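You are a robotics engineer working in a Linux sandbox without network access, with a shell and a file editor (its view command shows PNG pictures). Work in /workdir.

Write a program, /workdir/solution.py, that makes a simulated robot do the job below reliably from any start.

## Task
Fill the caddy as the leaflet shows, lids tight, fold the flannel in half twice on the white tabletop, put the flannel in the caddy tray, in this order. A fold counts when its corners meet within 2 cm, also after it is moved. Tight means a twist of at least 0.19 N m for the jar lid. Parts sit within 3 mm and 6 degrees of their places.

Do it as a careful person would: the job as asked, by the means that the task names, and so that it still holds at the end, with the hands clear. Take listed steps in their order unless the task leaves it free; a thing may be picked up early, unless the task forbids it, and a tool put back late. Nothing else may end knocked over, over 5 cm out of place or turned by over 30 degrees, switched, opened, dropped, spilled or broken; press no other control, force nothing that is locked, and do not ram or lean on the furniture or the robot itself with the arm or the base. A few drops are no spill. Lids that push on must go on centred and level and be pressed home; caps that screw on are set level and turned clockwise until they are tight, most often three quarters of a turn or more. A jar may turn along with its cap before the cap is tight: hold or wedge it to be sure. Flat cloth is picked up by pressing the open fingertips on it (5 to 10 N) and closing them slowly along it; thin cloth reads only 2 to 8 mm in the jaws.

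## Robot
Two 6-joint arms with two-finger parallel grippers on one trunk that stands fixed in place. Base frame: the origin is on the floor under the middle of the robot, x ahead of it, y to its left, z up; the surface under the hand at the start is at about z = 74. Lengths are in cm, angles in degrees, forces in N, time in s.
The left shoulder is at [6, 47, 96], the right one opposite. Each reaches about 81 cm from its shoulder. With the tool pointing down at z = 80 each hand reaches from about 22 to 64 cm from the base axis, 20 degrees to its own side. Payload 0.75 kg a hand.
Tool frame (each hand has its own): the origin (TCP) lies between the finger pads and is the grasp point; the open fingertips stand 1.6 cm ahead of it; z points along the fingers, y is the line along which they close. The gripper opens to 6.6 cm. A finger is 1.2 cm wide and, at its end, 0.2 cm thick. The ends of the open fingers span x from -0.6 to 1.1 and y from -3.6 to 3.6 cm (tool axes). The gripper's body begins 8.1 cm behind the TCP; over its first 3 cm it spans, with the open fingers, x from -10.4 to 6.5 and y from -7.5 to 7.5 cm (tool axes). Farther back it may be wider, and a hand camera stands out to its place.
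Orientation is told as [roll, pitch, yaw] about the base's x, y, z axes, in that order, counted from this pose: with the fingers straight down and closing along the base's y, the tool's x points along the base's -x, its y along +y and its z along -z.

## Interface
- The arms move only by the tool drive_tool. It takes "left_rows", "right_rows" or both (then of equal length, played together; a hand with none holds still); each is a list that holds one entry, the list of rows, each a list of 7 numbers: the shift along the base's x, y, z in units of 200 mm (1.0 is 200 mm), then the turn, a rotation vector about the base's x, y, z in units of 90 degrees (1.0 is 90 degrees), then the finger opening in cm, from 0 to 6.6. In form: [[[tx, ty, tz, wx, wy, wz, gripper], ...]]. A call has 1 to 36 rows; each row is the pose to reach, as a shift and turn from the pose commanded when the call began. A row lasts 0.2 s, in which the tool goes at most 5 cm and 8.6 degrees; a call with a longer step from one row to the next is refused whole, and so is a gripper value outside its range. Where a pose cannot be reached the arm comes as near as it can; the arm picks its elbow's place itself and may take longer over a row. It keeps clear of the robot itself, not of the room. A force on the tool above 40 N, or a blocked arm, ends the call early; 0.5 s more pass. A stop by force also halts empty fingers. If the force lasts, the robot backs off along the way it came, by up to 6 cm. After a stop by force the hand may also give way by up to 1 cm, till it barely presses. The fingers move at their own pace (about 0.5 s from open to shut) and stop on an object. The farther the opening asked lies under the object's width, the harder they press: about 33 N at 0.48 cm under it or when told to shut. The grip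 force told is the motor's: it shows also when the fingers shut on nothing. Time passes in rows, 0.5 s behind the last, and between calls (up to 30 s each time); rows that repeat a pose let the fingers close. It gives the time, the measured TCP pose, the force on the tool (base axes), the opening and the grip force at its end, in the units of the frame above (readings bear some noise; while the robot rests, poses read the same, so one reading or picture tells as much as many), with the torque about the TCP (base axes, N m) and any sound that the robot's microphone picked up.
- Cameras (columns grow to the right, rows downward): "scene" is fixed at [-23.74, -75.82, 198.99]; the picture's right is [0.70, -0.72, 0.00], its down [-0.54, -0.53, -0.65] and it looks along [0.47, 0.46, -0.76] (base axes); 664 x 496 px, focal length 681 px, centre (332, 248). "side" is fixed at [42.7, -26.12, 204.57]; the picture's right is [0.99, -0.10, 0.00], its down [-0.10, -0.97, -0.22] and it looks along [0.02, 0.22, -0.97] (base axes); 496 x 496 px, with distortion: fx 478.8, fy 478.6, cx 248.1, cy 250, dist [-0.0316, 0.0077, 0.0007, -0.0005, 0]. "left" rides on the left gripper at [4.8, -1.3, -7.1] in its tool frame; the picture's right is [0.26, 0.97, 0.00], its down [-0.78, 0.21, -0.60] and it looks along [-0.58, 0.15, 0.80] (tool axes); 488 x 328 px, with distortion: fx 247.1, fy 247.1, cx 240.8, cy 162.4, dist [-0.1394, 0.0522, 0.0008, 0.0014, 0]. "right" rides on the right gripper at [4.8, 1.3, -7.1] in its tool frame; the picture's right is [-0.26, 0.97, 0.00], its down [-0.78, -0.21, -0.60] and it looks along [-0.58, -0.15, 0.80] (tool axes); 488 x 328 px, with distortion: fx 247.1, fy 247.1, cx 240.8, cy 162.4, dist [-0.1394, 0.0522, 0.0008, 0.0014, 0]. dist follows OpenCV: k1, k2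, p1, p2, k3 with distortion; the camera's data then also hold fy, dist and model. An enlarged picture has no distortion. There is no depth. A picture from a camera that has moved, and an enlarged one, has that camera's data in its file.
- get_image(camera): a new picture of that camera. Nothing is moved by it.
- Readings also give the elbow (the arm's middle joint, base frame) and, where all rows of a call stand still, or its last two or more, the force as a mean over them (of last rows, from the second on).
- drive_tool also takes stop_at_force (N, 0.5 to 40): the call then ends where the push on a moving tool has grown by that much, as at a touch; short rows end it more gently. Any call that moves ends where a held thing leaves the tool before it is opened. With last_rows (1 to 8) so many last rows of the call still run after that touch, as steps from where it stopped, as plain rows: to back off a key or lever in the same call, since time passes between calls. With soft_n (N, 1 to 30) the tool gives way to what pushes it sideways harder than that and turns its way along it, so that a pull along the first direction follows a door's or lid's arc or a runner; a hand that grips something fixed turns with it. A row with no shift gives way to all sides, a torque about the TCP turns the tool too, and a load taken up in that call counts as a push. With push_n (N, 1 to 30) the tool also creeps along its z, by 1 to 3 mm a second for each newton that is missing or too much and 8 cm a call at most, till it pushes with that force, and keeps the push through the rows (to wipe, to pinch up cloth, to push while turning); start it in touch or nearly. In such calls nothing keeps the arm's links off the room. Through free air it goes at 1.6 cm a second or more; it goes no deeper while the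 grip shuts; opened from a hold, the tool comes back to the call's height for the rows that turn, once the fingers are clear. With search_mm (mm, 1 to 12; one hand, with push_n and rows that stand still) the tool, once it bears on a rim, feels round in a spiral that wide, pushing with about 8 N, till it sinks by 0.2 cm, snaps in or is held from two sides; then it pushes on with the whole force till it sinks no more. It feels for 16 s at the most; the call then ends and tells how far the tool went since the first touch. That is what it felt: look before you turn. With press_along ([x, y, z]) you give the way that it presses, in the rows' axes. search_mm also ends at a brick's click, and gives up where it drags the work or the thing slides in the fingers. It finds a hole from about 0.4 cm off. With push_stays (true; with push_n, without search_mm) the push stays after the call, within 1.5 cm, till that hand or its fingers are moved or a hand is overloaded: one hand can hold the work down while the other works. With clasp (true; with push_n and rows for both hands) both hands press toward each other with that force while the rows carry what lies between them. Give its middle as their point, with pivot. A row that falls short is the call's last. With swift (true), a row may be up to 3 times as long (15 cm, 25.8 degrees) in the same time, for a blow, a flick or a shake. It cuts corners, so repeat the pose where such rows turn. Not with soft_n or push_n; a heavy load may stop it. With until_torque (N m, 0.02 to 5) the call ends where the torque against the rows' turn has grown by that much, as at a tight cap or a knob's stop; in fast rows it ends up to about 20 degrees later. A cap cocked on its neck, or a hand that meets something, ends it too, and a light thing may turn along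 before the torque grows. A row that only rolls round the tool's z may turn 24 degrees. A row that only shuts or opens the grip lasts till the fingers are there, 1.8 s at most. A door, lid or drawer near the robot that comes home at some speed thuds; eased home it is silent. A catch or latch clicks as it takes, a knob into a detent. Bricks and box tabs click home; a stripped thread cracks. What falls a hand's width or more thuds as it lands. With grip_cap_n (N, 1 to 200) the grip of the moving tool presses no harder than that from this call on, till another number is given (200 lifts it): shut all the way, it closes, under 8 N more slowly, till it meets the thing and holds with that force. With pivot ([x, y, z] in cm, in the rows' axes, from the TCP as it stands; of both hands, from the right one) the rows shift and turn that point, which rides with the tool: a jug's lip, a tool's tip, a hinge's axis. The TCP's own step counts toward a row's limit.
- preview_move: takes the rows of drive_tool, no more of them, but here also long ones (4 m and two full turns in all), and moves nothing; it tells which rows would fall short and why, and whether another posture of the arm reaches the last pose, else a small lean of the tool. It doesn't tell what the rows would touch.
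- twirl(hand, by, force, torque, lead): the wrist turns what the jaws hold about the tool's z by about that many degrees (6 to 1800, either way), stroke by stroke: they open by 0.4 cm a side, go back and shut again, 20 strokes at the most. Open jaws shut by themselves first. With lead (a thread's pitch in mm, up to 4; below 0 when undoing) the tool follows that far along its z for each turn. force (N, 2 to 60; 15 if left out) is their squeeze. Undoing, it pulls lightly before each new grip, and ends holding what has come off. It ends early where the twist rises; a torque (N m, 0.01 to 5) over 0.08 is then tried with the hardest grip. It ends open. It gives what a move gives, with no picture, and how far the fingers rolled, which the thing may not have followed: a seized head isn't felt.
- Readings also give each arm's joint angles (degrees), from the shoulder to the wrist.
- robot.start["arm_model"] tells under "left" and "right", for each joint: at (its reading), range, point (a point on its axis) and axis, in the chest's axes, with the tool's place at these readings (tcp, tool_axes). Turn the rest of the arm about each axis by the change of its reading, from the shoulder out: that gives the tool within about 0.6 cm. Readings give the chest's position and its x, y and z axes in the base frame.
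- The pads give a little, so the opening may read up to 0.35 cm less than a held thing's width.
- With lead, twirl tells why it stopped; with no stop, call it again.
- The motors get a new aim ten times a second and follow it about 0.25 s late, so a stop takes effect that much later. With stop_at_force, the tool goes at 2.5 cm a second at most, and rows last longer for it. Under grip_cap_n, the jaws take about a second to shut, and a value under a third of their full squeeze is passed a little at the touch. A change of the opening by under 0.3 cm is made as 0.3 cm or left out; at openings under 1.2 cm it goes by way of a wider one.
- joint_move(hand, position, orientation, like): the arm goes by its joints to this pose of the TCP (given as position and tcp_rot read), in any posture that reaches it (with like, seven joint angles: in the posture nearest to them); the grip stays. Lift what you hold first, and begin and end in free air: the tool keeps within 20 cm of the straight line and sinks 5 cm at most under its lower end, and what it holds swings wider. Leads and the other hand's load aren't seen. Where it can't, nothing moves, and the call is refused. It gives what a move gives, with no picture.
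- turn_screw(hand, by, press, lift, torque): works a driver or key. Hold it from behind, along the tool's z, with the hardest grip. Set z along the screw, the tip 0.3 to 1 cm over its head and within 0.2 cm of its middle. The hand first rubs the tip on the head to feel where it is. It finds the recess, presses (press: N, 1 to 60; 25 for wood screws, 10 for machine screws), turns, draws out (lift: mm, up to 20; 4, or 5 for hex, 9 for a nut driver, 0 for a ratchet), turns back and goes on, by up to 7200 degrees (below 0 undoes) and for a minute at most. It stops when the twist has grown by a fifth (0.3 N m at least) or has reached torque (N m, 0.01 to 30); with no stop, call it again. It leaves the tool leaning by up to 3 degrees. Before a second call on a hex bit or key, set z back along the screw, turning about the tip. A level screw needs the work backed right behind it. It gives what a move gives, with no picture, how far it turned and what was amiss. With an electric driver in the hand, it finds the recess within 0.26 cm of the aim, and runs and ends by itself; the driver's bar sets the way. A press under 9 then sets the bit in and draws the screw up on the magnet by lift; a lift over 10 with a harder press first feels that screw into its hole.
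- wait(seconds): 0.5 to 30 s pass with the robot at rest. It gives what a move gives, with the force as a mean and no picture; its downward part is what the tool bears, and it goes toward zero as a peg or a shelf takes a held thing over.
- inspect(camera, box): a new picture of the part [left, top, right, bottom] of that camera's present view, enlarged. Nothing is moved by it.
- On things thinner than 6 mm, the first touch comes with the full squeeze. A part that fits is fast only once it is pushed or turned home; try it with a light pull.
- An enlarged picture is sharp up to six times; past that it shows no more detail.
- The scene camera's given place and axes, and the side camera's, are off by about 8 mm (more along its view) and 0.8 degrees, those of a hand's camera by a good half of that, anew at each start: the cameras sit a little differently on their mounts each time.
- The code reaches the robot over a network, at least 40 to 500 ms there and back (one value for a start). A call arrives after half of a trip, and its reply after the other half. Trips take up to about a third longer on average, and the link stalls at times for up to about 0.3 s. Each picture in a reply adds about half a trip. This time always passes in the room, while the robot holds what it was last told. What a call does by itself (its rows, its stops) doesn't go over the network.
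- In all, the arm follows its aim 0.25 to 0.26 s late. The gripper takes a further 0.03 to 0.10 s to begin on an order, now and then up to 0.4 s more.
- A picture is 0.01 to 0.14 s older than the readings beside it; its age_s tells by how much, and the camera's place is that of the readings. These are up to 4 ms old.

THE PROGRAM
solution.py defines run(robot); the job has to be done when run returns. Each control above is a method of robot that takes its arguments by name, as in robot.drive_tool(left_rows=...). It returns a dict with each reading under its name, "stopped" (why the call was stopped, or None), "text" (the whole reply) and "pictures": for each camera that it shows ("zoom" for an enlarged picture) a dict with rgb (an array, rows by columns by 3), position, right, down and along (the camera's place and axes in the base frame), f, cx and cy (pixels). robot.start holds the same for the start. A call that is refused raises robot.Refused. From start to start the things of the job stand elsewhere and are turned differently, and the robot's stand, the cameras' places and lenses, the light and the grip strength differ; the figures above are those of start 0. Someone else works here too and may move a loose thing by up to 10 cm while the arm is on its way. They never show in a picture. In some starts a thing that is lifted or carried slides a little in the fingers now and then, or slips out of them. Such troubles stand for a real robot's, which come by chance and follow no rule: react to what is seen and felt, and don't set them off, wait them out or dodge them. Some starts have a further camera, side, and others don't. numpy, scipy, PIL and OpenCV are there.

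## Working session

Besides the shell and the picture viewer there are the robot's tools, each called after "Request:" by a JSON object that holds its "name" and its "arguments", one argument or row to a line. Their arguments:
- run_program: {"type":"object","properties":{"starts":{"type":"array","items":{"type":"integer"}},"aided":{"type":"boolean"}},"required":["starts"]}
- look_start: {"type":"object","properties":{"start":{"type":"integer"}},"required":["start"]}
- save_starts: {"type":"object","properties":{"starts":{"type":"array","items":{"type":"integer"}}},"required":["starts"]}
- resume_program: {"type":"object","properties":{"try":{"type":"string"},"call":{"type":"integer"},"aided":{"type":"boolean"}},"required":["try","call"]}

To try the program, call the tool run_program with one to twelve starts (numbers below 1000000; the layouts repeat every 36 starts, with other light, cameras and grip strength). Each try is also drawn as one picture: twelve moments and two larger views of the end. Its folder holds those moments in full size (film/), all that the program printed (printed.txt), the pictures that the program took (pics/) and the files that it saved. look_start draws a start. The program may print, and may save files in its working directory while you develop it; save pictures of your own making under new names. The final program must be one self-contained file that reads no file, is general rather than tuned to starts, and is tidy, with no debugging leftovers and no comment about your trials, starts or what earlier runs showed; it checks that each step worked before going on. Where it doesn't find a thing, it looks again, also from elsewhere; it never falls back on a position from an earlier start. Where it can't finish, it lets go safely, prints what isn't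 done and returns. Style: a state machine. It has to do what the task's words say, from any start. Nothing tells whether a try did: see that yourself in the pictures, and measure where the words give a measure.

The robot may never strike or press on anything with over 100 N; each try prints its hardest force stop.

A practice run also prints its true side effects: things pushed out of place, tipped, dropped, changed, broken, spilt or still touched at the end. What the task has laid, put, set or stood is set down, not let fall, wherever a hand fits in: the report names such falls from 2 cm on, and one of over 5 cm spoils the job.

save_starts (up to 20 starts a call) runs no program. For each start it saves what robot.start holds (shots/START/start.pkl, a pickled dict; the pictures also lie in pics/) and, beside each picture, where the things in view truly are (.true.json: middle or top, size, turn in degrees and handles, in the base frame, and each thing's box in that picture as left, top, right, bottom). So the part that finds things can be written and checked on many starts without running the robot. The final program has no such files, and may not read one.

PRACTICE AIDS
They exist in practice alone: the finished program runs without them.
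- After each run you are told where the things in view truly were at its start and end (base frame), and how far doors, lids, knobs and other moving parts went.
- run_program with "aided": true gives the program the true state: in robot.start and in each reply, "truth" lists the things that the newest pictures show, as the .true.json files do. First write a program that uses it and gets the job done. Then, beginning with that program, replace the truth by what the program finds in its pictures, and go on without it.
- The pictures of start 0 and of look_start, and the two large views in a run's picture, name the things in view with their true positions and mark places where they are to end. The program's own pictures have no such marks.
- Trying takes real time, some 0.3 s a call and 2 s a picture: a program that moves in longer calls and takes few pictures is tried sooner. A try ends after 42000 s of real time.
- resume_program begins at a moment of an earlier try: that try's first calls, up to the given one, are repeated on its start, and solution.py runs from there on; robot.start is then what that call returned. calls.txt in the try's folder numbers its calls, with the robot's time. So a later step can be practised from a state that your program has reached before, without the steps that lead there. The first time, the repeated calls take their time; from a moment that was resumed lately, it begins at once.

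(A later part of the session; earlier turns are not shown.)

```bash
cd /workdir && cat src/00_head.py src/10_geometry.py src/15_kinematics.py src/20_arm.py
```

```text
"""Fill the care caddy, fold the flannel twice and lay it in the caddy's tray."""

import itertools
import math
from collections import namedtuple

import cv2
import numpy as np
from scipy.optimize import least_squares
from scipy.spatial.transform import Rotation

TABLE_Z = 74.0


class Trouble(Exception):
    """A step did not work."""
# ---------------------------------------------------------------- geometry

UP = np.array([0.0, 0.0, 1.0])
HAND_DOWN = np.diag([-1.0, 1.0, -1.0])


def frame(rotation=None, origin=(0.0, 0.0, 0.0)):
    pose = np.eye(4)
    pose[:3, 3] = origin
    if rotation is not None:
        pose[:3, :3] = rotation
    return pose


def turn(vector):
    """Rotation matrix of a rotation vector in radians."""
    return cv2.Rodrigues(np.asarray(vector, float))[0]


def turn_of(rotation):
    return Rotation.from_matrix(rotation).as_rotvec()


def rot_x(angle):
    c, s = math.cos(angle), math.sin(angle)
    return np.array([[1, 0, 0], [0, c, -s], [0, s, c]])


def rot_y(angle):
    c, s = math.cos(angle), math.sin(angle)
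    return np.array([[c, 0, s], [0, 1, 0], [-s, 0, c]])


def rot_z(angle):
    c, s = math.cos(angle), math.sin(angle)
    return np.array([[c, -s, 0], [s, c, 0], [0, 0, 1]])


def nudge(step):
    """Pose made of a shift (cm) and a rotation vector (degrees)."""
    return frame(turn(np.radians(step[3:6])), step[:3])


def shifted(pose, by):
    return frame(pose[:3, :3], pose[:3, 3] + by)


def inverse(pose):
    return frame(pose[:3, :3].T, -pose[:3, :3].T @ pose[:3, 3])


def carry(pose, points):
    return np.asarray(points, float) @ pose[:3, :3].T + pose[:3, 3]


def length(vector):
    return np.linalg.norm(vector, axis=-1)


def unit(vector):
    return vector / np.maximum(length(vector), 1e-9)[..., None]


def heading(vector):
    return math.atan2(vector[1], vector[0])


def toward(angle):
    return np.array([math.cos(angle), math.sin(angle), 0.0])


def at_height(point, z):
    return np.array([point[0], point[1], z], float)


def wrap(angle):
    return (angle + math.pi) % (2 * math.pi) - math.pi


def angle_between(a, b):
    return math.degrees(math.acos(np.clip(np.dot(unit(a), unit(b)), -1, 1)))


def swing(a, b):
    """Rotation vector of the shortest turn from direction a to direction b."""
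    return unit(np.cross(a, b)) * math.radians(angle_between(a, b))


def hand_rotation(yaw, lean=0.0, lean_heading=None):
    """Fingers down, turned by yaw, then tipped by lean toward lean_heading."""
    way = toward(yaw if lean_heading is None else lean_heading)
    return turn(np.cross(way, UP) * lean) @ rot_z(yaw) @ HAND_DOWN
class Kinematics:
    """A six-joint arm: waist, shoulder, elbow and a roll-pitch-roll wrist."""

    FLANGE = np.array([[0.0, 0.0, 1.0], [0.0, 1.0, 0.0], [-1.0, 0.0, 0.0]])

    def __init__(self, model, chest):
        points = np.array(model["point"])
        self.shoulder = points[1] + chest
        upper = points[3] - points[1]
        self.upper = length(upper)
        self.bend = math.atan2(length(upper[:2]), upper[2]) - math.radians(model["at"][1])
        self.fore = length(points[5] - points[3])
        self.hand = length(np.array(model["tcp"]) - points[5])
        limits = np.radians(np.delete(model["range"], 2, axis=0))
        self.low, self.high = limits[:, 0], limits[:, 1]

    def chain(self, q):
        """The tool's pose, the joints' axes and a point on each axis."""
        waist = rot_z(q[0])
        elbow = self.shoulder + waist @ rot_y(q[1] + self.bend)[:, 2] * self.upper
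        forearm = waist @ rot_y(q[1] + q[2] - math.pi / 2)
        wrist = elbow + forearm[:, 0] * self.fore
        hand = forearm @ rot_x(q[3]) @ rot_y(q[4])
        pose = frame(hand @ rot_x(q[5]) @ self.FLANGE, wrist + hand[:, 0] * self.hand)
        axes = np.array([UP, waist[:, 1], waist[:, 1], forearm[:, 0], hand[:, 1], hand[:, 0]])
        return pose, axes, np.array([self.shoulder, self.shoulder, elbow, wrist, wrist, wrist])

    def forward(self, q):
        return self.chain(q)[0]

    def backward(self, pose):
        """Elbow-up joint angles; a pose out of reach gives a stretched arm."""
        wrist = pose[:3, 3] - pose[:3, 2] * self.hand - self.shoulder
        span = min(length(wrist), self.upper + self.fore - 1e-6)
        rise = math.atan2(length(wrist[:2]), wrist[2])
        a, b = self.upper, self.fore
        at_shoulder = math.acos(np.clip((a * a + span * span - b * b) / (2 * a * span), -1, 1))
        at_elbow = math.acos(np.clip((span * span - a * a - b * b) / (2 * a * b), -1, 1))
        q = [heading(wrist), rise - at_shoulder - self.bend, at_elbow + self.bend]
        w = (rot_z(q[0]) @ rot_y(q[1] + q[2] - math.pi / 2)).T @ pose[:3, :3] @ self.FLANGE.T
        return np.array(q + [math.atan2(w[1, 0], -w[2, 0]), math.acos(np.clip(w[0, 0], -1, 1)),
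                             math.atan2(w[0, 1], w[0, 2])])

    def torques(self, q, force, point=None):
        """Joint torques (N m) from a force (N) at a point of the hand."""
        pose, axes, pivots = self.chain(q)
        point = pose[:3, 3] if point is None else point
        return (axes * np.cross((point - pivots) / 100, force)).sum(1)
TIP = np.array([0.0, 0.0, 1.6])


class Arm:
    """One arm: where it truly is, and which commands take it to a pose.

    The joints read off by constant angles (zero) and the camera sits a little
    off its given place (mount); both are found by calibration. Each joint also
    rests beside its command, by its sag under gravity and by its friction.
    """

    OPEN = 6.6
    SAG = np.radians([0.0, 0.14, 0.11, 0.42, 0.40, 0.0])
    FRICTION = np.radians([0.14, 0.19, 0.10, 0.15, 0.18, 0.16])
    GIVE = np.radians([0.14, 0.14, 0.11, 0.42, 0.40, 0.40])
    LOAD_FRICTION = np.radians([0.0, 0.08, 0.08, 0.0, 0.0, 0.0])

    def __init__(self, side, start):
        self.side = side
        self.kin = Kinematics(start["arm_model"][side], np.array(start["chest position"]))
        self.read(start)
        self.zero = np.zeros(6)
        self.given_mount = inverse(self.kin.forward(self.q)) @ given_pose(start["pictures"][side])
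        self.mount = self.given_mount
        self.lag = self.slack(self.q)[0]
        self.grip = self.OPEN

    def read(self, reply):
        side = self.side
        turned = Rotation.from_euler("xyz", reply[side + "_tcp_rot"], degrees=True).as_matrix()
        self.q = self.kin.backward(frame(turned @ HAND_DOWN, reply[side + "_position"]))
        self.width = reply[side + "_grip_width"]
        self.force = np.array(reply.get(side + "_mean force") or reply[side + "_contact_force"])
        self.moment = np.array(reply[side + "_moment"])

    @property
    def pose(self):
        return self.pose_at(self.q)

    @property
    def place(self):
        return self.pose[:3, 3]

    @property
    def tip(self):
        """The point between the fingertips."""
        return carry(self.pose, TIP)

    @property
    def lowest(self):
        """The height of the fingertips' lowest corner."""
        corners = [TIP + (x, side * (self.width / 2 + 0.1), 0) for x in (-0.6, 0.6) for side in (-1, 1)]
        return carry(self.pose, corners)[:, 2].min()

    def pose_at(self, q):
        return self.kin.forward(q + self.zero)

    def joints_for(self, pose):
        return self.kin.backward(pose) - self.zero

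    def reaches(self, pose, elbow=32.0, twist=80.0):
        """Whether the pose is in reach, clear of joint limits and of a stretched elbow."""
        q = self.joints_for(pose)
        margin = np.radians([5, 3, 3, 175 - twist, 4, 6])
        return bool(np.all(q > self.kin.low + margin) and np.all(q < self.kin.high - margin)
                    and math.radians(elbow) < q[2] < math.radians(152) and q[4] > 0.25)

    def bearing(self, point):
        return heading(point - self.kin.shoulder)

    def slack(self, q):
        """Middle and half width of the band in which a command moves no joint."""
        pose, axes, pivots = self.kin.chain(q)
        weights = ((7.8, (pivots[1] + pivots[2]) / 2, 2), (7.8, (pivots[2] + pivots[3]) / 2, 3),
                   (8.8, pivots[4] + 9.0 * pose[:3, 2] - 1.5 * pose[:3, 0], 6))
        load = np.zeros(6)
        for weight, point, joints in weights:
            load[:joints] += (axes * np.cross((point - pivots) / 100, -weight * UP)).sum(1)[:joints]
        return -self.SAG * load, self.FRICTION + self.LOAD_FRICTION * np.abs(load)

    def line(self, goal, pace, start=None, least=2):
        """Joint angles, one set a row, along a straight line with a soft start and end."""
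        q0 = self.q if start is None else start
        q1, begin = self.joints_for(goal), self.pose_at(q0)
        shift = goal[:3, 3] - begin[:3, 3]
        tip = swing(begin[:3, 2], goal[:3, 2])
        turning = math.degrees(length(tip) + abs(q1[5] - q0[5]) / 2)
        count = max(least, math.ceil(1.3 * max(length(shift) / pace, turning / min(7.0, 3 * pace))))
        steps = np.minimum(np.minimum(np.arange(1, count + 1), np.arange(count, 0, -1)),
                           max(1.0, count / 4))
        path = []
        for part in np.cumsum(steps) / steps.sum():
            pose = frame(turn(tip * part) @ begin[:3, :3], begin[:3, 3] + shift * part)
            path.append(np.append(self.joints_for(pose)[:5], q0[5] + (q1[5] - q0[5]) * part))
        return path

    def route(self, goals, pace):
        path = []
        for goal in goals:
            path += self.line(goal, pace, path[-1] if path else None)
        return path

    def commands(self, path):
        """Joint commands that make the joints follow the path despite sag and friction."""
        middle, half = self.slack(self.q)
        side = np.clip((self.lag - middle) / half, -1, 1)
        result, before = [], self.q
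        for q in path:
            side = np.clip(side + (q - before) / math.radians(0.04), -1, 1)
            middle, half = self.slack(q)
            result.append(q + middle + half * side)
            before = q
        return result

    def pressing(self, command, force):
        """The command, moved on so far that the fingertips bear down with that force."""
        return command + self.GIVE * self.kin.torques(command, -force * UP, carry(self.kin.forward(command), TIP))

    def relax(self, gain):
        """In free air the lag lies within the slack: draw the estimate toward it."""
        middle, half = self.slack(self.q)
        self.lag += gain * (np.clip(self.lag, middle - half, middle + half) - self.lag)


class Rig:
    """Both arms, and the calls that move them."""

    def __init__(self, robot):
        self.robot = robot
        self.left = Arm("left", robot.start)
        self.right = Arm("right", robot.start)
        self.arms = (self.left, self.right)

    def other(self, arm):
        return self.right if arm is self.left else self.left

    def call(self, name, **arguments):
        aims = [arm.q + arm.lag for arm in self.arms]
        reply = getattr(self.robot, name)(**arguments)
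        for arm, aim in zip(self.arms, aims):
            arm.read(reply)
            arm.lag = aim - arm.q
        return reply

    def play(self, commands, grips=None, **options):
        """Send joint commands ({arm: one a row}); returns why the arms stopped early, or None."""
        arms = list(commands)
        count = max(len(commands[arm]) for arm in arms)
        tracks = {}
        for arm in arms:
            grip = np.atleast_1d((grips or {}).get(arm, arm.grip))
            tracks[arm] = np.array([np.append(commands[arm][min(k, len(commands[arm]) - 1)],
                                              grip[min(k, len(grip) - 1)]) for k in range(count)])
        tracks = self.subdivide(tracks)
        while len(tracks[arms[0]]):
            rows = {arm: self.rows(arm, tracks[arm][:36]) for arm in arms}
            count = min(len(some) for some in rows.values())
            reply = self.call("drive_tool", **{arm.side + "_rows": [rows[arm][:count]] for arm in arms},
                              **options)
            for arm in arms:
                arm.grip = float(tracks[arm][count - 1, 6])
                arm.lag = tracks[arm][count - 1, :6] - arm.q
                tracks[arm] = tracks[arm][count:]
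            if reply["stopped"]:
                for arm in arms:
                    arm.lag = np.zeros(6)
                return reply["stopped"]
            if "out of reach" in reply["text"]:
                for arm in arms:
                    arm.lag = arm.slack(arm.q)[0]
                return "a hand is out of reach"
        return None

    @staticmethod
    def subdivide(tracks):
        """Put in rows wherever a step would be longer than the robot takes."""
        last = {arm: np.append(arm.q + arm.lag, tracks[arm][0, 6]) for arm in tracks}
        result = {arm: [] for arm in tracks}
        for rows in zip(*tracks.values()):
            need = 1
            for arm, row in zip(tracks, rows):
                step = inverse(arm.kin.forward(last[arm])) @ arm.kin.forward(row)
                need = max(need, math.ceil(length(step[:3, 3]) / 4.6),
                           math.ceil(math.degrees(length(turn_of(step[:3, :3]))) / 8.0))
            for arm, row in zip(tracks, rows):
                result[arm] += list(np.linspace(last[arm], row, need + 1)[1:])
                last[arm] = row
        return {arm: np.array(rows) for arm, rows in result.items()}

    @staticmethod
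    def rows(arm, track):
        """The track's first rows, as far as they stay within a half turn."""
        base, rows = arm.kin.forward(arm.q + arm.lag), []
        for row in track:
            pose = arm.kin.forward(row)
            turned = np.degrees(turn_of(pose[:3, :3] @ base[:3, :3].T))
            if length(turned) > 170:
                break
            rows.append([float(v) for v in (*(pose[:3, 3] - base[:3, 3]) / 20, *turned / 90,
                                            np.clip(row[6], 0, Arm.OPEN))])
        return rows

    def follow(self, paths, grips=None, touching=False, **options):
        """Run joint paths ({arm: path}); a stop is a trouble."""
        stop = self.play({arm: arm.commands(path) for arm, path in paths.items()}, grips, **options)
        if stop:
            raise Trouble(stop)
        if not touching:
            for arm in paths:
                arm.relax(0.6)

    def move(self, arm, *goals, pace=3.5, grip=None, touching=False):
        self.follow({arm: arm.route(goals, pace)}, None if grip is None else {arm: grip}, touching)

    def move_all(self, goals, pace=3.5, grip=None):
        """Move the hands at once, each to its goal ({arm: pose})."""
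        self.follow({arm: arm.line(goal, pace) for arm, goal in goals.items()},
                    None if grip is None else dict.fromkeys(goals, grip))

    def settle(self, arm, goal, tip=0.0, within=0.05, tries=6):
        """Correct the hand until the point that far ahead of the TCP is on its goal."""
        for attempt in range(tries + 1):
            miss = carry(goal, tip * UP) - carry(arm.pose, tip * UP)
            if (length(miss[:2]) < within and abs(miss[2]) < 3 * within) or attempt == tries:
                return length(miss[:2])
            self.follow({arm: arm.line(goal, 1.0, least=3)})

    def press(self, arm, goal, force, pace=0.6):
        """Move to the goal and bear down there; returns how far the hand stays above it."""
        commands = arm.commands(arm.line(goal, pace, least=3))
        forces = np.linspace(0, force, 2 + math.ceil(force / 4))[1:]
        stop = self.play({arm: commands + [arm.pressing(commands[-1], f) for f in forces]})
        if stop:
            raise Trouble(stop)
        return arm.place[2] - goal[2, 3]

    def set_grip(self, arm, width, rows=2, **options):
        widths = np.linspace(arm.grip, width, rows + 1)[1:] if rows > 2 else width
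        return self.play({arm: [arm.q + arm.lag] * rows}, {arm: widths}, **options)
```

```bash
cd /workdir && cat src/50_bench.py src/55_scout.py src/70_outline.py
```

```text
# ---------------------------------------------------------------- what stands where

# Where each part's foot belongs, in the caddy's frame.
SEATS = {part: np.array([*HOLES[hole][:2], HOLE_FLOOR + rise]) for part, hole, rise in (
    (JAR, "jar", 0.0), (SIEVE, "jar", 0.4), (LID, "jar", 4.5), (BOTTLE, "bottle", 0.0),
    (CAP, "bottle", 7.7), (LOUPE, "loupe", 0.0), (BRUSH, "brush", 0.0))}

# The gripper's rail, bracket, camera and wrist as boxes (tool axes): lowest and highest x, half width, back and front z.
HAND_BOXES = ((-3.5, 3.5, 7.5, -12.0, -8.1), (-10.4, 0.0, 3.5, -14.0, -8.1), (2.5, 6.8, 3.7, -11.0, -6.0),
              (-4.0, 4.0, 4.0, -24.0, -8.1))
HAND_CORNERS = np.array([(x, side * y, z) for x, y, z in ((-10.4, 4, -8.1), (-10.4, 3, -14), (6.8, 4, -6),
                                                         (-3, 7.5, -8.1), (3, 7.5, -8.1), (0, 4, 1.6)) for side in (-1, 1)])
HAND_SKIN = np.array([point for low, high, half, back, front in HAND_BOXES for point in itertools.product(
    np.linspace(low, high, 4), np.linspace(-half, half, 5), np.linspace(back, front, 4))])
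PLATFORM_EDGE, PLATFORM_TOP = 18.5, 84.0


def hand_gap(points, width):
    """How far the hand, open that wide, stays from points given in its own frame."""
    x, y, z = points[:, 0], np.abs(points[:, 1]), points[:, 2]
    low, high, thick = (np.interp(-z, -FINGER[:, 0], FINGER[:, k]) for k in (1, 2, 3))
    boxes = ((low, high, width / 2 + thick, -8.1, FINGER[0, 0]), *HAND_BOXES)
    return min(np.max([a - x, x - b, y - half, back - z, z - front], axis=0).min(initial=9.0)
               for a, b, half, back, front in boxes)


class Bench:
    """The parts' places, and a map of where the tabletop is bare or covered by the flannel."""

    STEP = 0.4

    def __init__(self, eyes):
        self.eyes = eyes
        self.loose = {}
        self.seated = []
        self.grid = table_grid(self.STEP)
        self.bare = np.zeros(self.grid.shape[:2], bool)
        self.cloth = np.zeros(self.grid.shape[:2], bool)
        self.sharpness = np.zeros(self.grid.shape[:2])
        self.far = np.array([58.0, 62.0])

    def seat(self, part):
        return carry(self.eyes.caddy, SEATS[part])

    def standing(self, but=()):
        """Each known part with the place of its foot."""
        places = {**self.loose, **{part: self.seat(part) for part in self.seated}}
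        return {part: place for part, place in places.items() if part not in but}

    def hide_parts(self, view, but=()):
        for part, place in self.standing(but).items():
            view.hide(part.outline + place)

    def obstacles(self, but=(), caddy=True):
        rim = with_height(rectangle(CADDY_HALF, 30)[0], CADDY_TOP if caddy else -9.0)
        return np.vstack([carry(self.eyes.caddy, rim)]
                         + [part.skin + place for part, place in self.standing(but).items()])

    def room_gap(self, pose):
        """How far the hand stays inside the space above the things, and clear of the robot's platform."""
        x, y, z = carry(pose, HAND_CORNERS).T
        return min((self.far[0] + 0.3 * (z - TABLE_Z) - x).min() + 1.0, (self.far[1] - y).min() + 1.0,
                   np.maximum(x - PLATFORM_EDGE, z - PLATFORM_TOP).min())

    def chart(self, view):
        """Enter what a picture shows of the tabletop, where it shows it best."""
        uv = view.project(self.grid)
        sight = self.grid - view.eye
        sharpness = ((sample(view.clear, uv) > 0.99) * (unit(sight) @ view.pose[:3, 2] > 0.6)
                     * np.abs(sight[..., 2]) / length(sight) ** 2)
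        better = sharpness > self.sharpness
        self.bare[better] = sample(view.material("table"), uv)[better] > 0.5
        self.cloth[better] = sample(view.material("purple"), uv)[better] > 0.5
        self.sharpness[better] = sharpness[better]

    def detect(self, view, part):
        """The best fit of a loose, upright part anywhere in the picture, or None."""
        fits = []
        for place in [p for p in colour_blobs(view, part)
                      if self.may_stand_at(p) and angle_between(view.eye - p, UP) < 52][:5]:
            fit = fit_standing(view, part, at_height(place, TABLE_Z), 1.0 + part.top / 5)
            if convinces(fit, part) and self.may_stand_at(fit.pose[:3, 3]):
                fits.append(fit)
        return max(fits, key=merit, default=None)

    def may_stand_at(self, place):
        in_caddy = np.all(np.abs(carry(inverse(self.eyes.caddy), place)[:2]) < CADDY_HALF)
        return 18.0 < place[0] < 72.0 and -45.0 < place[1] < 68.0 and not in_caddy

    def put(self, part, place):
        self.loose[part] = at_height(place, TABLE_Z)
        self.far = np.maximum(self.far, place[:2] + [part.radius + 2.0, 8.0])

    def free_spots(self, part):
        """Places where the part could stand within both hands' reach, the handiest first."""
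        size = 2 * math.ceil((part.radius + 0.6) / self.STEP) + 1
        disc = cv2.getStructuringElement(cv2.MORPH_ELLIPSE, (size, size))
        bare = cv2.morphologyEx(self.bare.astype(np.uint8), cv2.MORPH_CLOSE, np.ones((3, 3), np.uint8))
        on_bare, on_top = (cv2.erode(mask, disc)[::3, ::3] > 0 for mask in (bare, bare | self.cloth))
        spots = self.grid[::3, ::3]
        reach = np.max([length((spots - arm.kin.shoulder)[..., :2]) for arm in self.eyes.rig.arms], axis=0)
        cost = np.maximum(reach, 54.0) + 0.05 * reach + 12.0 * ~on_bare + np.maximum(26.0 - spots[..., 0], 0)
        for other, place in self.standing([part]).items():
            cost += 3.0 * np.maximum(5.0 + other.radius + part.radius / 2 - length((spots - place)[..., :2]), 0)
        off_caddy = (np.abs(carry(inverse(self.eyes.caddy), spots)[..., :2]) - CADDY_HALF).max(-1)
        usable = on_top & (reach < 64.0) & (off_caddy > part.radius + 2.5)
        return spots[usable][np.argsort(cost[usable])]
# ---------------------------------------------------------------- looking for things

class Scout:
    """Moves the cameras about to calibrate the arms and to find caddy and parts."""

    TRAVEL_Z = TABLE_Z + 14.5

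    def __init__(self, rig, eyes, bench):
        self.rig, self.eyes, self.bench = rig, eyes, bench

    def travel(self, arm, goal, level=TRAVEL_Z, grip=None, pace=4.0):
        """Go to a pose, passing over the things with the TCP no lower than that level."""
        ends = [shifted(pose, max(level - pose[2, 3], 0) * UP) for pose in (arm.pose, goal)]
        goals = ends[:1] * bool(arm.place[2] < level - 0.5) + ends[1:] + [goal] * bool(goal[2, 3] < level)
        self.rig.move(arm, *goals, pace=pace, grip=grip)

    def park(self, arm):
        """Take a hand out of the other one's way."""
        place = np.array([30.0, 42.0, 102.0] if arm is self.rig.left else [28.0, -50.0, 102.0])
        if length(arm.place - place) > 3 and arm.place[1] * np.sign(place[1]) < 32:
            self.travel(arm, frame(hand_rotation(arm.bearing(place)), place), pace=4.5)

    def hover(self, arm, x, y, height):
        """Bring the camera as near above a point of the table as the arm gets; False if it cannot."""
        yaw = math.radians(-15 if arm is self.rig.left else 15)
        target = np.array([x, y, TABLE_Z])
        for lean in np.radians([0, 10, 20, 30, 40]):
            pose = aim_camera(arm, hand_rotation(yaw, lean, arm.bearing(target)), target, height + 8.0, 0.36)
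            if arm.reaches(pose, 36) and self.bench.room_gap(pose) > 0:
                if abs(y) < 25 or y * arm.kin.shoulder[1] < 0:
                    self.park(self.rig.other(arm))
                self.travel(arm, pose, pace=4.5)
                return True
        return False

    def overlook(self, arm, x, y, height=28.0):
        return self.eyes.look(arm.side) if self.hover(arm, x, y, height) else None

    def update(self, view, best):
        """Enter the parts that the picture shows better than best ({part: merit}) tells."""
        for part in PARTS:
            fit = None if part in self.bench.seated else self.bench.detect(view, part)
            if fit and merit(fit) > best.get(part, 0):
                best[part] = merit(fit)
                self.bench.put(part, fit.pose[:3, 3])

    def survey(self, wanted=PARTS):
        """Look over the table until the wanted parts are found, and chart it anew."""
        left, right = self.rig.arms
        self.bench.sharpness[:] = 0
        best = {}
        lookouts = [(right, 27, -5), (right, 42, -5), (left, 27, 18), (left, 30, 42), (left, 41, 36), (left, 53, 33),
                    (left, 50, 50), (left, 36, 54), (left, 24, 34), (left, 48, 18), (left, 60, 42), (right, 28, -25),
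                    (right, 54, -15)]
        for count, (arm, x, y) in enumerate(lookouts):
            if count >= 6 and all(part in best for part in wanted):
                break
            view = self.overlook(arm, x, y)
            if view:
                self.bench.chart(view)
                self.update(view, best)
                dbg('survey', arm.side, x, y, {p.name: round(m, 1) for p, m in best.items()})  #dbg
        missing = [part.name for part in wanted if part not in best]
        if missing:
            raise Trouble("not found: " + ", ".join(missing))

    def locate(self, arm, part):
        """Look from above where the part was last seen; failing that, everywhere."""
        best = {}
        view = self.overlook(arm, *self.bench.loose[part][:2], 20.0) if part in self.bench.loose else None
        if view:
            self.update(view, best)
        if part not in best:
            self.survey([part])

    def caddy_view(self, view, doubt):
        """The fit of the caddy near its last known stand, or None."""
        self.bench.hide_parts(view)
        fit = sight_caddy(view, self.eyes.caddy, doubt)
        dbg('caddy_view', doubt, fit.support, fit.count, fit.values, fit.spread)  #dbg
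        tilt = angle_between(fit.pose[:3, 2], UP)
        return fit if fit.support > 0.6 and fit.count > 35 and tilt < 3 + doubt else None

    def find_caddy(self, look=None):
        """Search for the caddy anywhere on the right hand's side of the table."""
        arm, last = self.rig.right, self.eyes.caddy
        near = [] if last is None else [tuple(last[:2, 3])]
        for x, y in near + [(42, -28), (50, -22), (36, -36), (52, -36), (34, -18)]:
            if not self.hover(arm, x, y, 32.0):
                continue
            view = look() if look else self.eyes.look(arm.side)
            score, self.eyes.caddy = search_caddy(view)
            fit = self.caddy_view(view, 4.0)
            dbg('find_caddy', x, y, score, table_values(self.eyes.caddy))  #dbg
            if fit and fit.count > 90:
                self.eyes.caddy = table_pose(*table_values(fit.pose))
                return
            self.eyes.caddy = last
        raise Trouble("the caddy is not in sight")

    def calibrate(self):
        """Show the caddy to each hand's camera from many sides, and fit the arms to the pictures."""
        self.eyes.sightings = []
        self.find_caddy()
        for arm in (self.rig.right, self.rig.left):
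            self.park(self.rig.other(arm))
            seen, misfit = 0, 0.0
            for pose in calibration_poses(arm, self.eyes.caddy, 8):
                self.rig.move(arm, pose, pace=4.5)
                view = self.eyes.look(arm.side, carry(self.eyes.caddy, 2 * UP), 26.0 if seen < 2 else 21.0)
                fit = sight_caddy(view, self.eyes.caddy, 9.0 if seen < 2 else 5.0)
                if fit.support > 0.6 and fit.count > 60:
                    self.eyes.note(arm, view, fit)
                    seen, misfit = seen + 1, self.eyes.adjust()
                dbg('calib', arm.side, arm.place, fit.support, fit.count, misfit, table_values(self.eyes.caddy))  #dbg
            if seen < 6 or misfit > 6:
                raise Trouble("the pictures of the caddy do not agree")
# ---------------------------------------------------------------- the flannel's outline

SHEET = 29.7
NEAR, RIGHT, FAR, LEFT = range(4)


class Outline:
    """The flannel seen from above: its near left, near right, far right and far left corner.

    Once it is folded, the side that counts as near is the one with the last fold.
    """

    def __init__(self, corners):
        self.corners = corners
        self.middle = at_height(corners.mean(0), TABLE_Z)
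        self.forward = unit(corners[2] + corners[3] - corners[0] - corners[1])
        self.pose = frame(rot_z(heading(self.forward)), self.middle)
        self.sides = length(corners - np.roll(corners, -1, axis=0))
        self.depth, self.width = self.sides[[RIGHT, LEFT]].mean(), self.sides[[NEAR, FAR]].mean()

    @staticmethod
    def placed(x, y, yaw, depth, width):
        corners = [(a * depth / 2, b * width / 2, 0.2) for a, b in ((-1, 1), (-1, -1), (1, -1), (1, 1))]
        return Outline(carry(table_pose(x, y, yaw), corners))

    @property
    def folds(self):
        return int(self.depth < 0.72 * SHEET) + int(self.width < 0.72 * SHEET)

    @property
    def border(self):
        return np.linspace(self.corners, np.roll(self.corners, -1, axis=0), 12).reshape(-1, 3)

    def inward(self, side):
        return np.cross(UP, unit(self.corners[(side + 1) % 4] - self.corners[side]))

    def spot(self, side, inset):
        """The point that far inward of a side's middle."""
        middle = (self.corners[side] + self.corners[(side + 1) % 4]) / 2
        return at_height(middle, TABLE_Z) + inset * self.inward(side)

    def lies_as(self, other, shift=1.5, turning=4.0):
        return length(self.middle - other.middle) < shift and angle_between(self.forward, other.forward) < turning


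def cloth_border(view, z):
    """Points on the flannel's border, as far as the picture shows it, taken to lie at height z."""
    mask = ((view.material("purple") > 0.5) & (view.clear > 0)).astype(np.uint8)
    mask = cv2.morphologyEx(mask, cv2.MORPH_OPEN, np.ones((3, 3), np.uint8))
    contours = cv2.findContours(mask, cv2.RETR_EXTERNAL, cv2.CHAIN_APPROX_NONE)[0]
    contours = [c[:, 0].astype(float) for c in contours if cv2.contourArea(c) > 0.002 * mask.size]
    if not contours:
        return np.zeros((0, 3))
    uv = np.vstack(contours)
    normals = np.vstack([unit(np.roll(c, -4, axis=0) - np.roll(c, 4, axis=0))[:, ::-1] * [-1, 1] for c in contours])
    offsets = np.arange(-5.0, 5.1, 0.5)
    line = uv[:, None] + offsets[:, None] * normals[:, None]
    tint = sample(view.image[..., 2] - view.image[..., 1], line)
    inside, outside = tint[:, :3].mean(1), tint[:, -3:].mean(1)
    share = np.clip((tint - outside[:, None]) / np.maximum(inside - outside, 1e-3)[:, None], 0, 1)
    uv = uv + (0.5 * share.sum(1) - 5.25)[:, None] * normals
    good = (sample(view.clear, line).min(1) > 0.99) & (inside - outside > 0.05)
    points = view.on_level(uv[good], z)
    return points[(length(points - view.eye) < 2.6 * (view.eye[2] - z)) & (points[:, 0] < 74.0)]


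def box_around(points, forward):
    """The smallest rectangle around the points: near left, near right, far right and far left corner."""
    box = cv2.boxPoints(cv2.minAreaRect(points[:, :2].astype(np.float32))).astype(float)
    box = np.column_stack([box, np.full(4, points[0, 2])])
    turns = [wrap(heading(corner - box.mean(0)) - heading(forward)) for corner in box]
    box = box[np.argsort(turns)]
    return min((np.roll(box, k, axis=0) for k in range(4)), key=lambda c: -unit(c[2] + c[3] - c[0] - c[1]) @ forward)


def fit_sides(corners, points, reaches=(2.0, 0.8, 0.4)):
    """Move each side of a quadrilateral onto the points near it.

    Returns the new corners and, for each side, the share of its length that is seen in place.
    """
    for reach in reaches:
        lines, seen = [], []
        for a, b in zip(corners, np.roll(corners, -1, axis=0)):
            out = np.cross(unit(b - a), UP)
            part, off = (points - a) @ (b - a) / length(b - a) ** 2, (points - a) @ out
            near = (np.abs(part - 0.5) < 0.47) & (np.abs(off) < reach)
            terms, ends = np.column_stack([1 - part, part])[near], np.zeros(2)
            for _ in range(4):
                weighted = terms.T / (1 + ((off[near] - terms @ ends) / (reach / 3)) ** 2)
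                ends = np.linalg.solve(weighted @ terms + [[0.21, -0.2], [-0.2, 0.21]], weighted @ off[near])
            lines.append(np.cross([*(a + ends[0] * out)[:2], 1.0], [*(b + ends[1] * out)[:2], 1.0]))
            seen.append(len(set((part[near] * 16).astype(int))) / 16)
        meets = np.cross(np.roll(lines, 1, axis=0), lines)
        corners = np.column_stack([meets[:, :2] / meets[:, 2:], corners[:, 2]])
    return corners, np.array(seen)
```

```bash
cd /workdir && cat dev/tq17.py; cat dev/show.py; cat dev/harness.py
```

```text
import sys,json,glob; sys.path.insert(0,'/workdir/dev')
from mock import *
S=module(); out=[]; S.dbg=lambda *a: out.append(a) if a[0] in('DRAG',) else None
def truth(n):
    f=(glob.glob(f'/workdir/shots/{n}/*scene*.true.json')+glob.glob(f'/workdir/shots/{n}/*/*scene*.true.json'))[0]; return {t['name']:t for t in json.load(open(f))['things']}
for k,n in enumerate(map(int,sys.argv[1:]) if len(sys.argv)>1 else range(36)):
    m=Mock(S); J=S.Job(m); T=truth(n); c=T['caddy']; J.eyes.caddy=S.table_pose(*c['centre'][:2],c['yaw']); J.bench.seated=list(S.PARTS); F=J.folder; out.clear(); s='%2d'%n
    F.check_layers=lambda *a:None; F.look_down=lambda arm,o,*a:o; S.spy_stow=S.spy_fold=lambda *a:None; low=[9,9,9]; drv=m.drive_tool; ob=J.bench.obstacles()
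    def d(**kw):
        r=drv(**kw); low[:]=np.minimum(low,[min(S.carry(P,PTS)[:,2].min() for P in m.P.values())-74,min(S.hand_gap(S.carry(S.inverse(P),ob),6) for P in m.P.values()),min(J.bench.room_gap(P) for P in m.P.values())]); return r
    m.drive_tool=d
    try:
        C=np.array(T['flannel']['own_corners']); C[:,2]=74.1; a=F.sheet_place(); F.spread(S.Outline(C),a); st=F.fold_sheet(a); b=F.strip_place(); s+=' B %.1f'%b.middle[1]; J.scout.park(J.rig.right); F.turn_strip(st,b); J.scout.park(J.rig.right); J.scout.park(J.rig.left); p=F.fold_strip(b); s+=' E %.1f'%(p.middle[0]+7.4); p=S.Outline.placed(p.middle[0]+1,p.middle[1]+1,8,14.85,14.85); g=F.packet_place(p); s+=' P %s'%('stay' if g is p else S.table_values(g.pose).round()); g is p or F.slide_packet(p,g); F.tray_track(F.take_up(g))
    except S.Trouble as e: s+=' !! '+str(e)
    print(s,str([a[3] for a in out]).replace(', 1.0','').replace(' ',''),'body/obst/room',np.round(low,1))
_shown=[0]
def show(name,view,part,pose):
    im=(np.clip(view.image,0,1.1)**.8/1.08*255).astype(np.uint8)[:,:,::-1].copy()
    e=part.edges(view,pose) if part else caddy_edges(view,pose); uv=view.project(carry(pose,e.points)); c=sample(view.clear,uv)
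    for p,k in zip(uv,c):
        if k>.5: cv2.circle(im,tuple(int(round(x)) for x in p),1,(0,0,255) if part is not SIEVE else (0,255,0),-1)
    _shown[0]+=1; n='%03d_%s_%s'%(_shown[0],name,part.name if part else ''); cv2.imwrite(n+'.jpg',im)
    d=dict(vars(view)); d['maps']={}; d['image']=d['image'].astype(np.float16); d.pop('features'); d['clear']=d['clear'].astype(np.uint8); _pk.dump((d,pose),open(n+'.pk','wb'))
NAME={JAR:'soaking jar',SIEVE:'ring sieve',LID:'jar lid',BOTTLE:'silver wash bottle',CAP:'bottle cap',LOUPE:'eye loupe',BRUSH:'ring brush'}
def tell(robot,eyes,*names):
    T=robot.truth
    if 'caddy' not in T: return
    c=T['caddy']; M=inverse(table_pose(*c['centre'][:2],c['yaw']))
    for n in names:
        t=T.get(n)
        if t: dbg('TRUE',n,carry(M,t['centre']),t['centre'],t.get('tilt'),t.get('foot_top_z'))
def spin(robot):
    T=robot.truth
    return ((T['soaking jar']['yaw']-T['jar lid']['yaw'])%360,T['jar lid']['yaw']) if 'jar lid' in T and 'soaking jar' in T else ''
def report_trouble(job,state,trouble):
    dbg(''); dbg('TROUBLE',job.robot.n,state.__name__,trouble,[(a.place,a.width) for a in job.rig.arms])
    if job.eyes.caddy is not None:
        for c in ('left','right','scene'): show('trouble',job.eyes.look(c),None,job.eyes.caddy)
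    if job.to_do and job.to_do[0] in NAME: tell(job.robot,job.eyes,NAME[job.to_do[0]])
def jpg(name,view): cv2.imwrite(name+'.jpg',(np.clip(view.image,0,1.1)**.8/1.08*255).astype(np.uint8)[:,:,::-1])
def spy_outline(me,o,seen,points):
    robot=me.rig.robot; T=getattr(robot,'truth',{}).get('flannel'); s=''
    if T:
        C=np.array(T['own_corners']); D=length(C[:,None]-C); s='true '+('gaps %s'%np.sort(D[np.triu_indices(4,1)])[:2].round(1) if o.folds==1 else 'spread %.2f %s'%(D.max(),((C-C[1])@o.pose[:3,:2])[[2,0,3]].round(1).ravel()) if o.folds==2 else '')
    dbg('SEEN',robot.n,o.folds,table_values(o.pose).round(1),o.sides.round(1),seen.round(1),s)
def zoom(me,name,cam='scene',at=None,r=14):
    robot=me.rig.robot
    if cam=='scene' and 'side' in robot.start['pictures']:
        p=robot.start['pictures']['side']; d=at-np.array(p['position']); z=d@p['along']; u,v,k=p['cx']+p['f']*(d@p['right'])/z,p['cy']+p['f']*(d@p['down'])/z,p['f']*r/z
        cv2.imwrite(name+'.jpg',robot.inspect(camera='side',box=[int(u-k*4/3),int(v-k),int(u+k*4/3),int(v+k)])['pictures']['zoom']['rgb'][:,:,::-1])
    else: jpg(name,me.eyes.look(cam,at,r) if cam=='scene' else me.eyes.look(cam))
def spy_fold(me,label,what=None):
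    robot=me.rig.robot; L,R=me.rig.arms
    if 'flannel' not in getattr(robot,'truth',{}): return
    if isinstance(what,Arm): zoom(me,label,what.side)
    elif label in('back','laid','end','hang','tray'): zoom(me,label,at=R.tip*[1,1,0]+[{'back':10}.get(label,-5),6*(label!='tray'),75],r=17)
    C=np.array(robot.truth['flannel']['own_corners']); f=lambda v:' '.join('%.1f'%x for x in v)
    if label=='begin':
        i=np.argsort(C[:,0]); me._o=[*sorted(i[:2],key=lambda k:-C[k,2]),*sorted(i[2:],key=lambda k:-C[k,2])]; me._T=C[me._o]; _dbg.write('\nF2'); return
    C=C[me._o]; Q,E=C[:2].mean(0),C[2:].mean(0)
    if label in('grip','ramp'): s='%.2f Q %s'%(L.width,f((Q-me._T[:2].mean(0))[:2]))
    elif label=='clamp': s='%.2f Q-tip %s d %s'%(R.width,f(Q-R.tip),f(C[0]-C[1]))
    elif label=='back': s='E %s'%f(E[:2])
    elif label=='seen': s='err %s yaw %.0f'%(f((what.corners[3]-E)[:2]),math.degrees(heading(-what.inward(LEFT)))); me._E=E
    elif label=='laid': s='Q-tip %s Emoved %s'%(f(Q-R.tip),f((E-me._E)[:2]))
    else: s='SPREAD %.2f Q-E %s Emoved %s'%(length(C[:,None]-C).max(),f(Q-E),f((E-me._E)[:2]))
    _dbg.write(' | %s %s'%(label,s)+'\n'*(label=='end')); _dbg.flush()
def spy_stow(me,label,what):
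    robot=me.rig.robot; R=me.rig.right
    if 'flannel' not in getattr(robot,'truth',{}): return
    zoom(me,label,'right') if label=='scoop' else zoom(me,label,at=R.tip*[1,1,0]+[0,0,78],r=18)
    C=np.array(robot.truth['flannel']['own_corners'])[me._o if hasattr(me,'_o') else range(4)]; f=lambda v:' '.join('%.1f'%x for x in v)
    if label=='scoop': s='%.2f pushed %.1f'%(R.width,(C.mean(0)-what.spot(FAR,0))@what.inward(NEAR))
    elif label=='hang': s='%.1f true %s'%(what,f(R.tip[2]-C[:,2]))
    else: c=robot.truth['caddy']; P=table_pose(*c['centre'][:2],c['yaw']); D=C-carry(P,[*TRAY_MIDDLE,0]); s='SPREAD %.2f along %s side %s z %.1f'%(length(C[:,None]-C).max(),f(D@what),f(D@np.cross(UP,what)),C[:,2].max()-74)
    _dbg.write(' | %s %s'%(label,s)+'\n'*(label=='tray')); _dbg.flush()
# ---- development harness (never part of the final program) ----
import pickle as _pk, time as _tm, os as _os
class Logged:
    def __init__(self, robot):
        self._r = robot; self.start = robot.start; self.Refused = robot.Refused
        self.n = 0; self.truth = {}
        self._f = open('log.pkl', 'wb')
        self._put('start', {}, robot.start)
    def _put(self, name, kw, r):
        d = {k: v for k, v in r.items() if k != 'pictures'}
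        d['pictures'] = {c: {k: v for k, v in p.items() if k != 'rgb'} for c, p in r.get('pictures', {}).items()}
        for t in r.get('truth') or []: self.truth[t['name']] = t
        _pk.dump((self.n, name, kw, d), self._f); self._f.flush()
    def __getattr__(self, name):
        fn = getattr(self._r, name)
        def call(**kw):
            self.n += 1
            try: r = fn(**kw)
            except self.Refused as e:
                self._put(name, kw, {'refused': str(e)}); raise
            self._put(name, kw, r)
            return r
        return call
_dbg = open('debug.txt', 'w')
def dbg(*a):
    with np.printoptions(precision=2, suppress=True, linewidth=200):
        print(*[round(float(x), 2) if isinstance(x, (float, np.floating)) else x for x in a], file=_dbg, flush=True)

def run(robot):
    import traceback
    try: main(robot)
    except Exception: dbg('CRASH',traceback.format_exc()[-700:])
```

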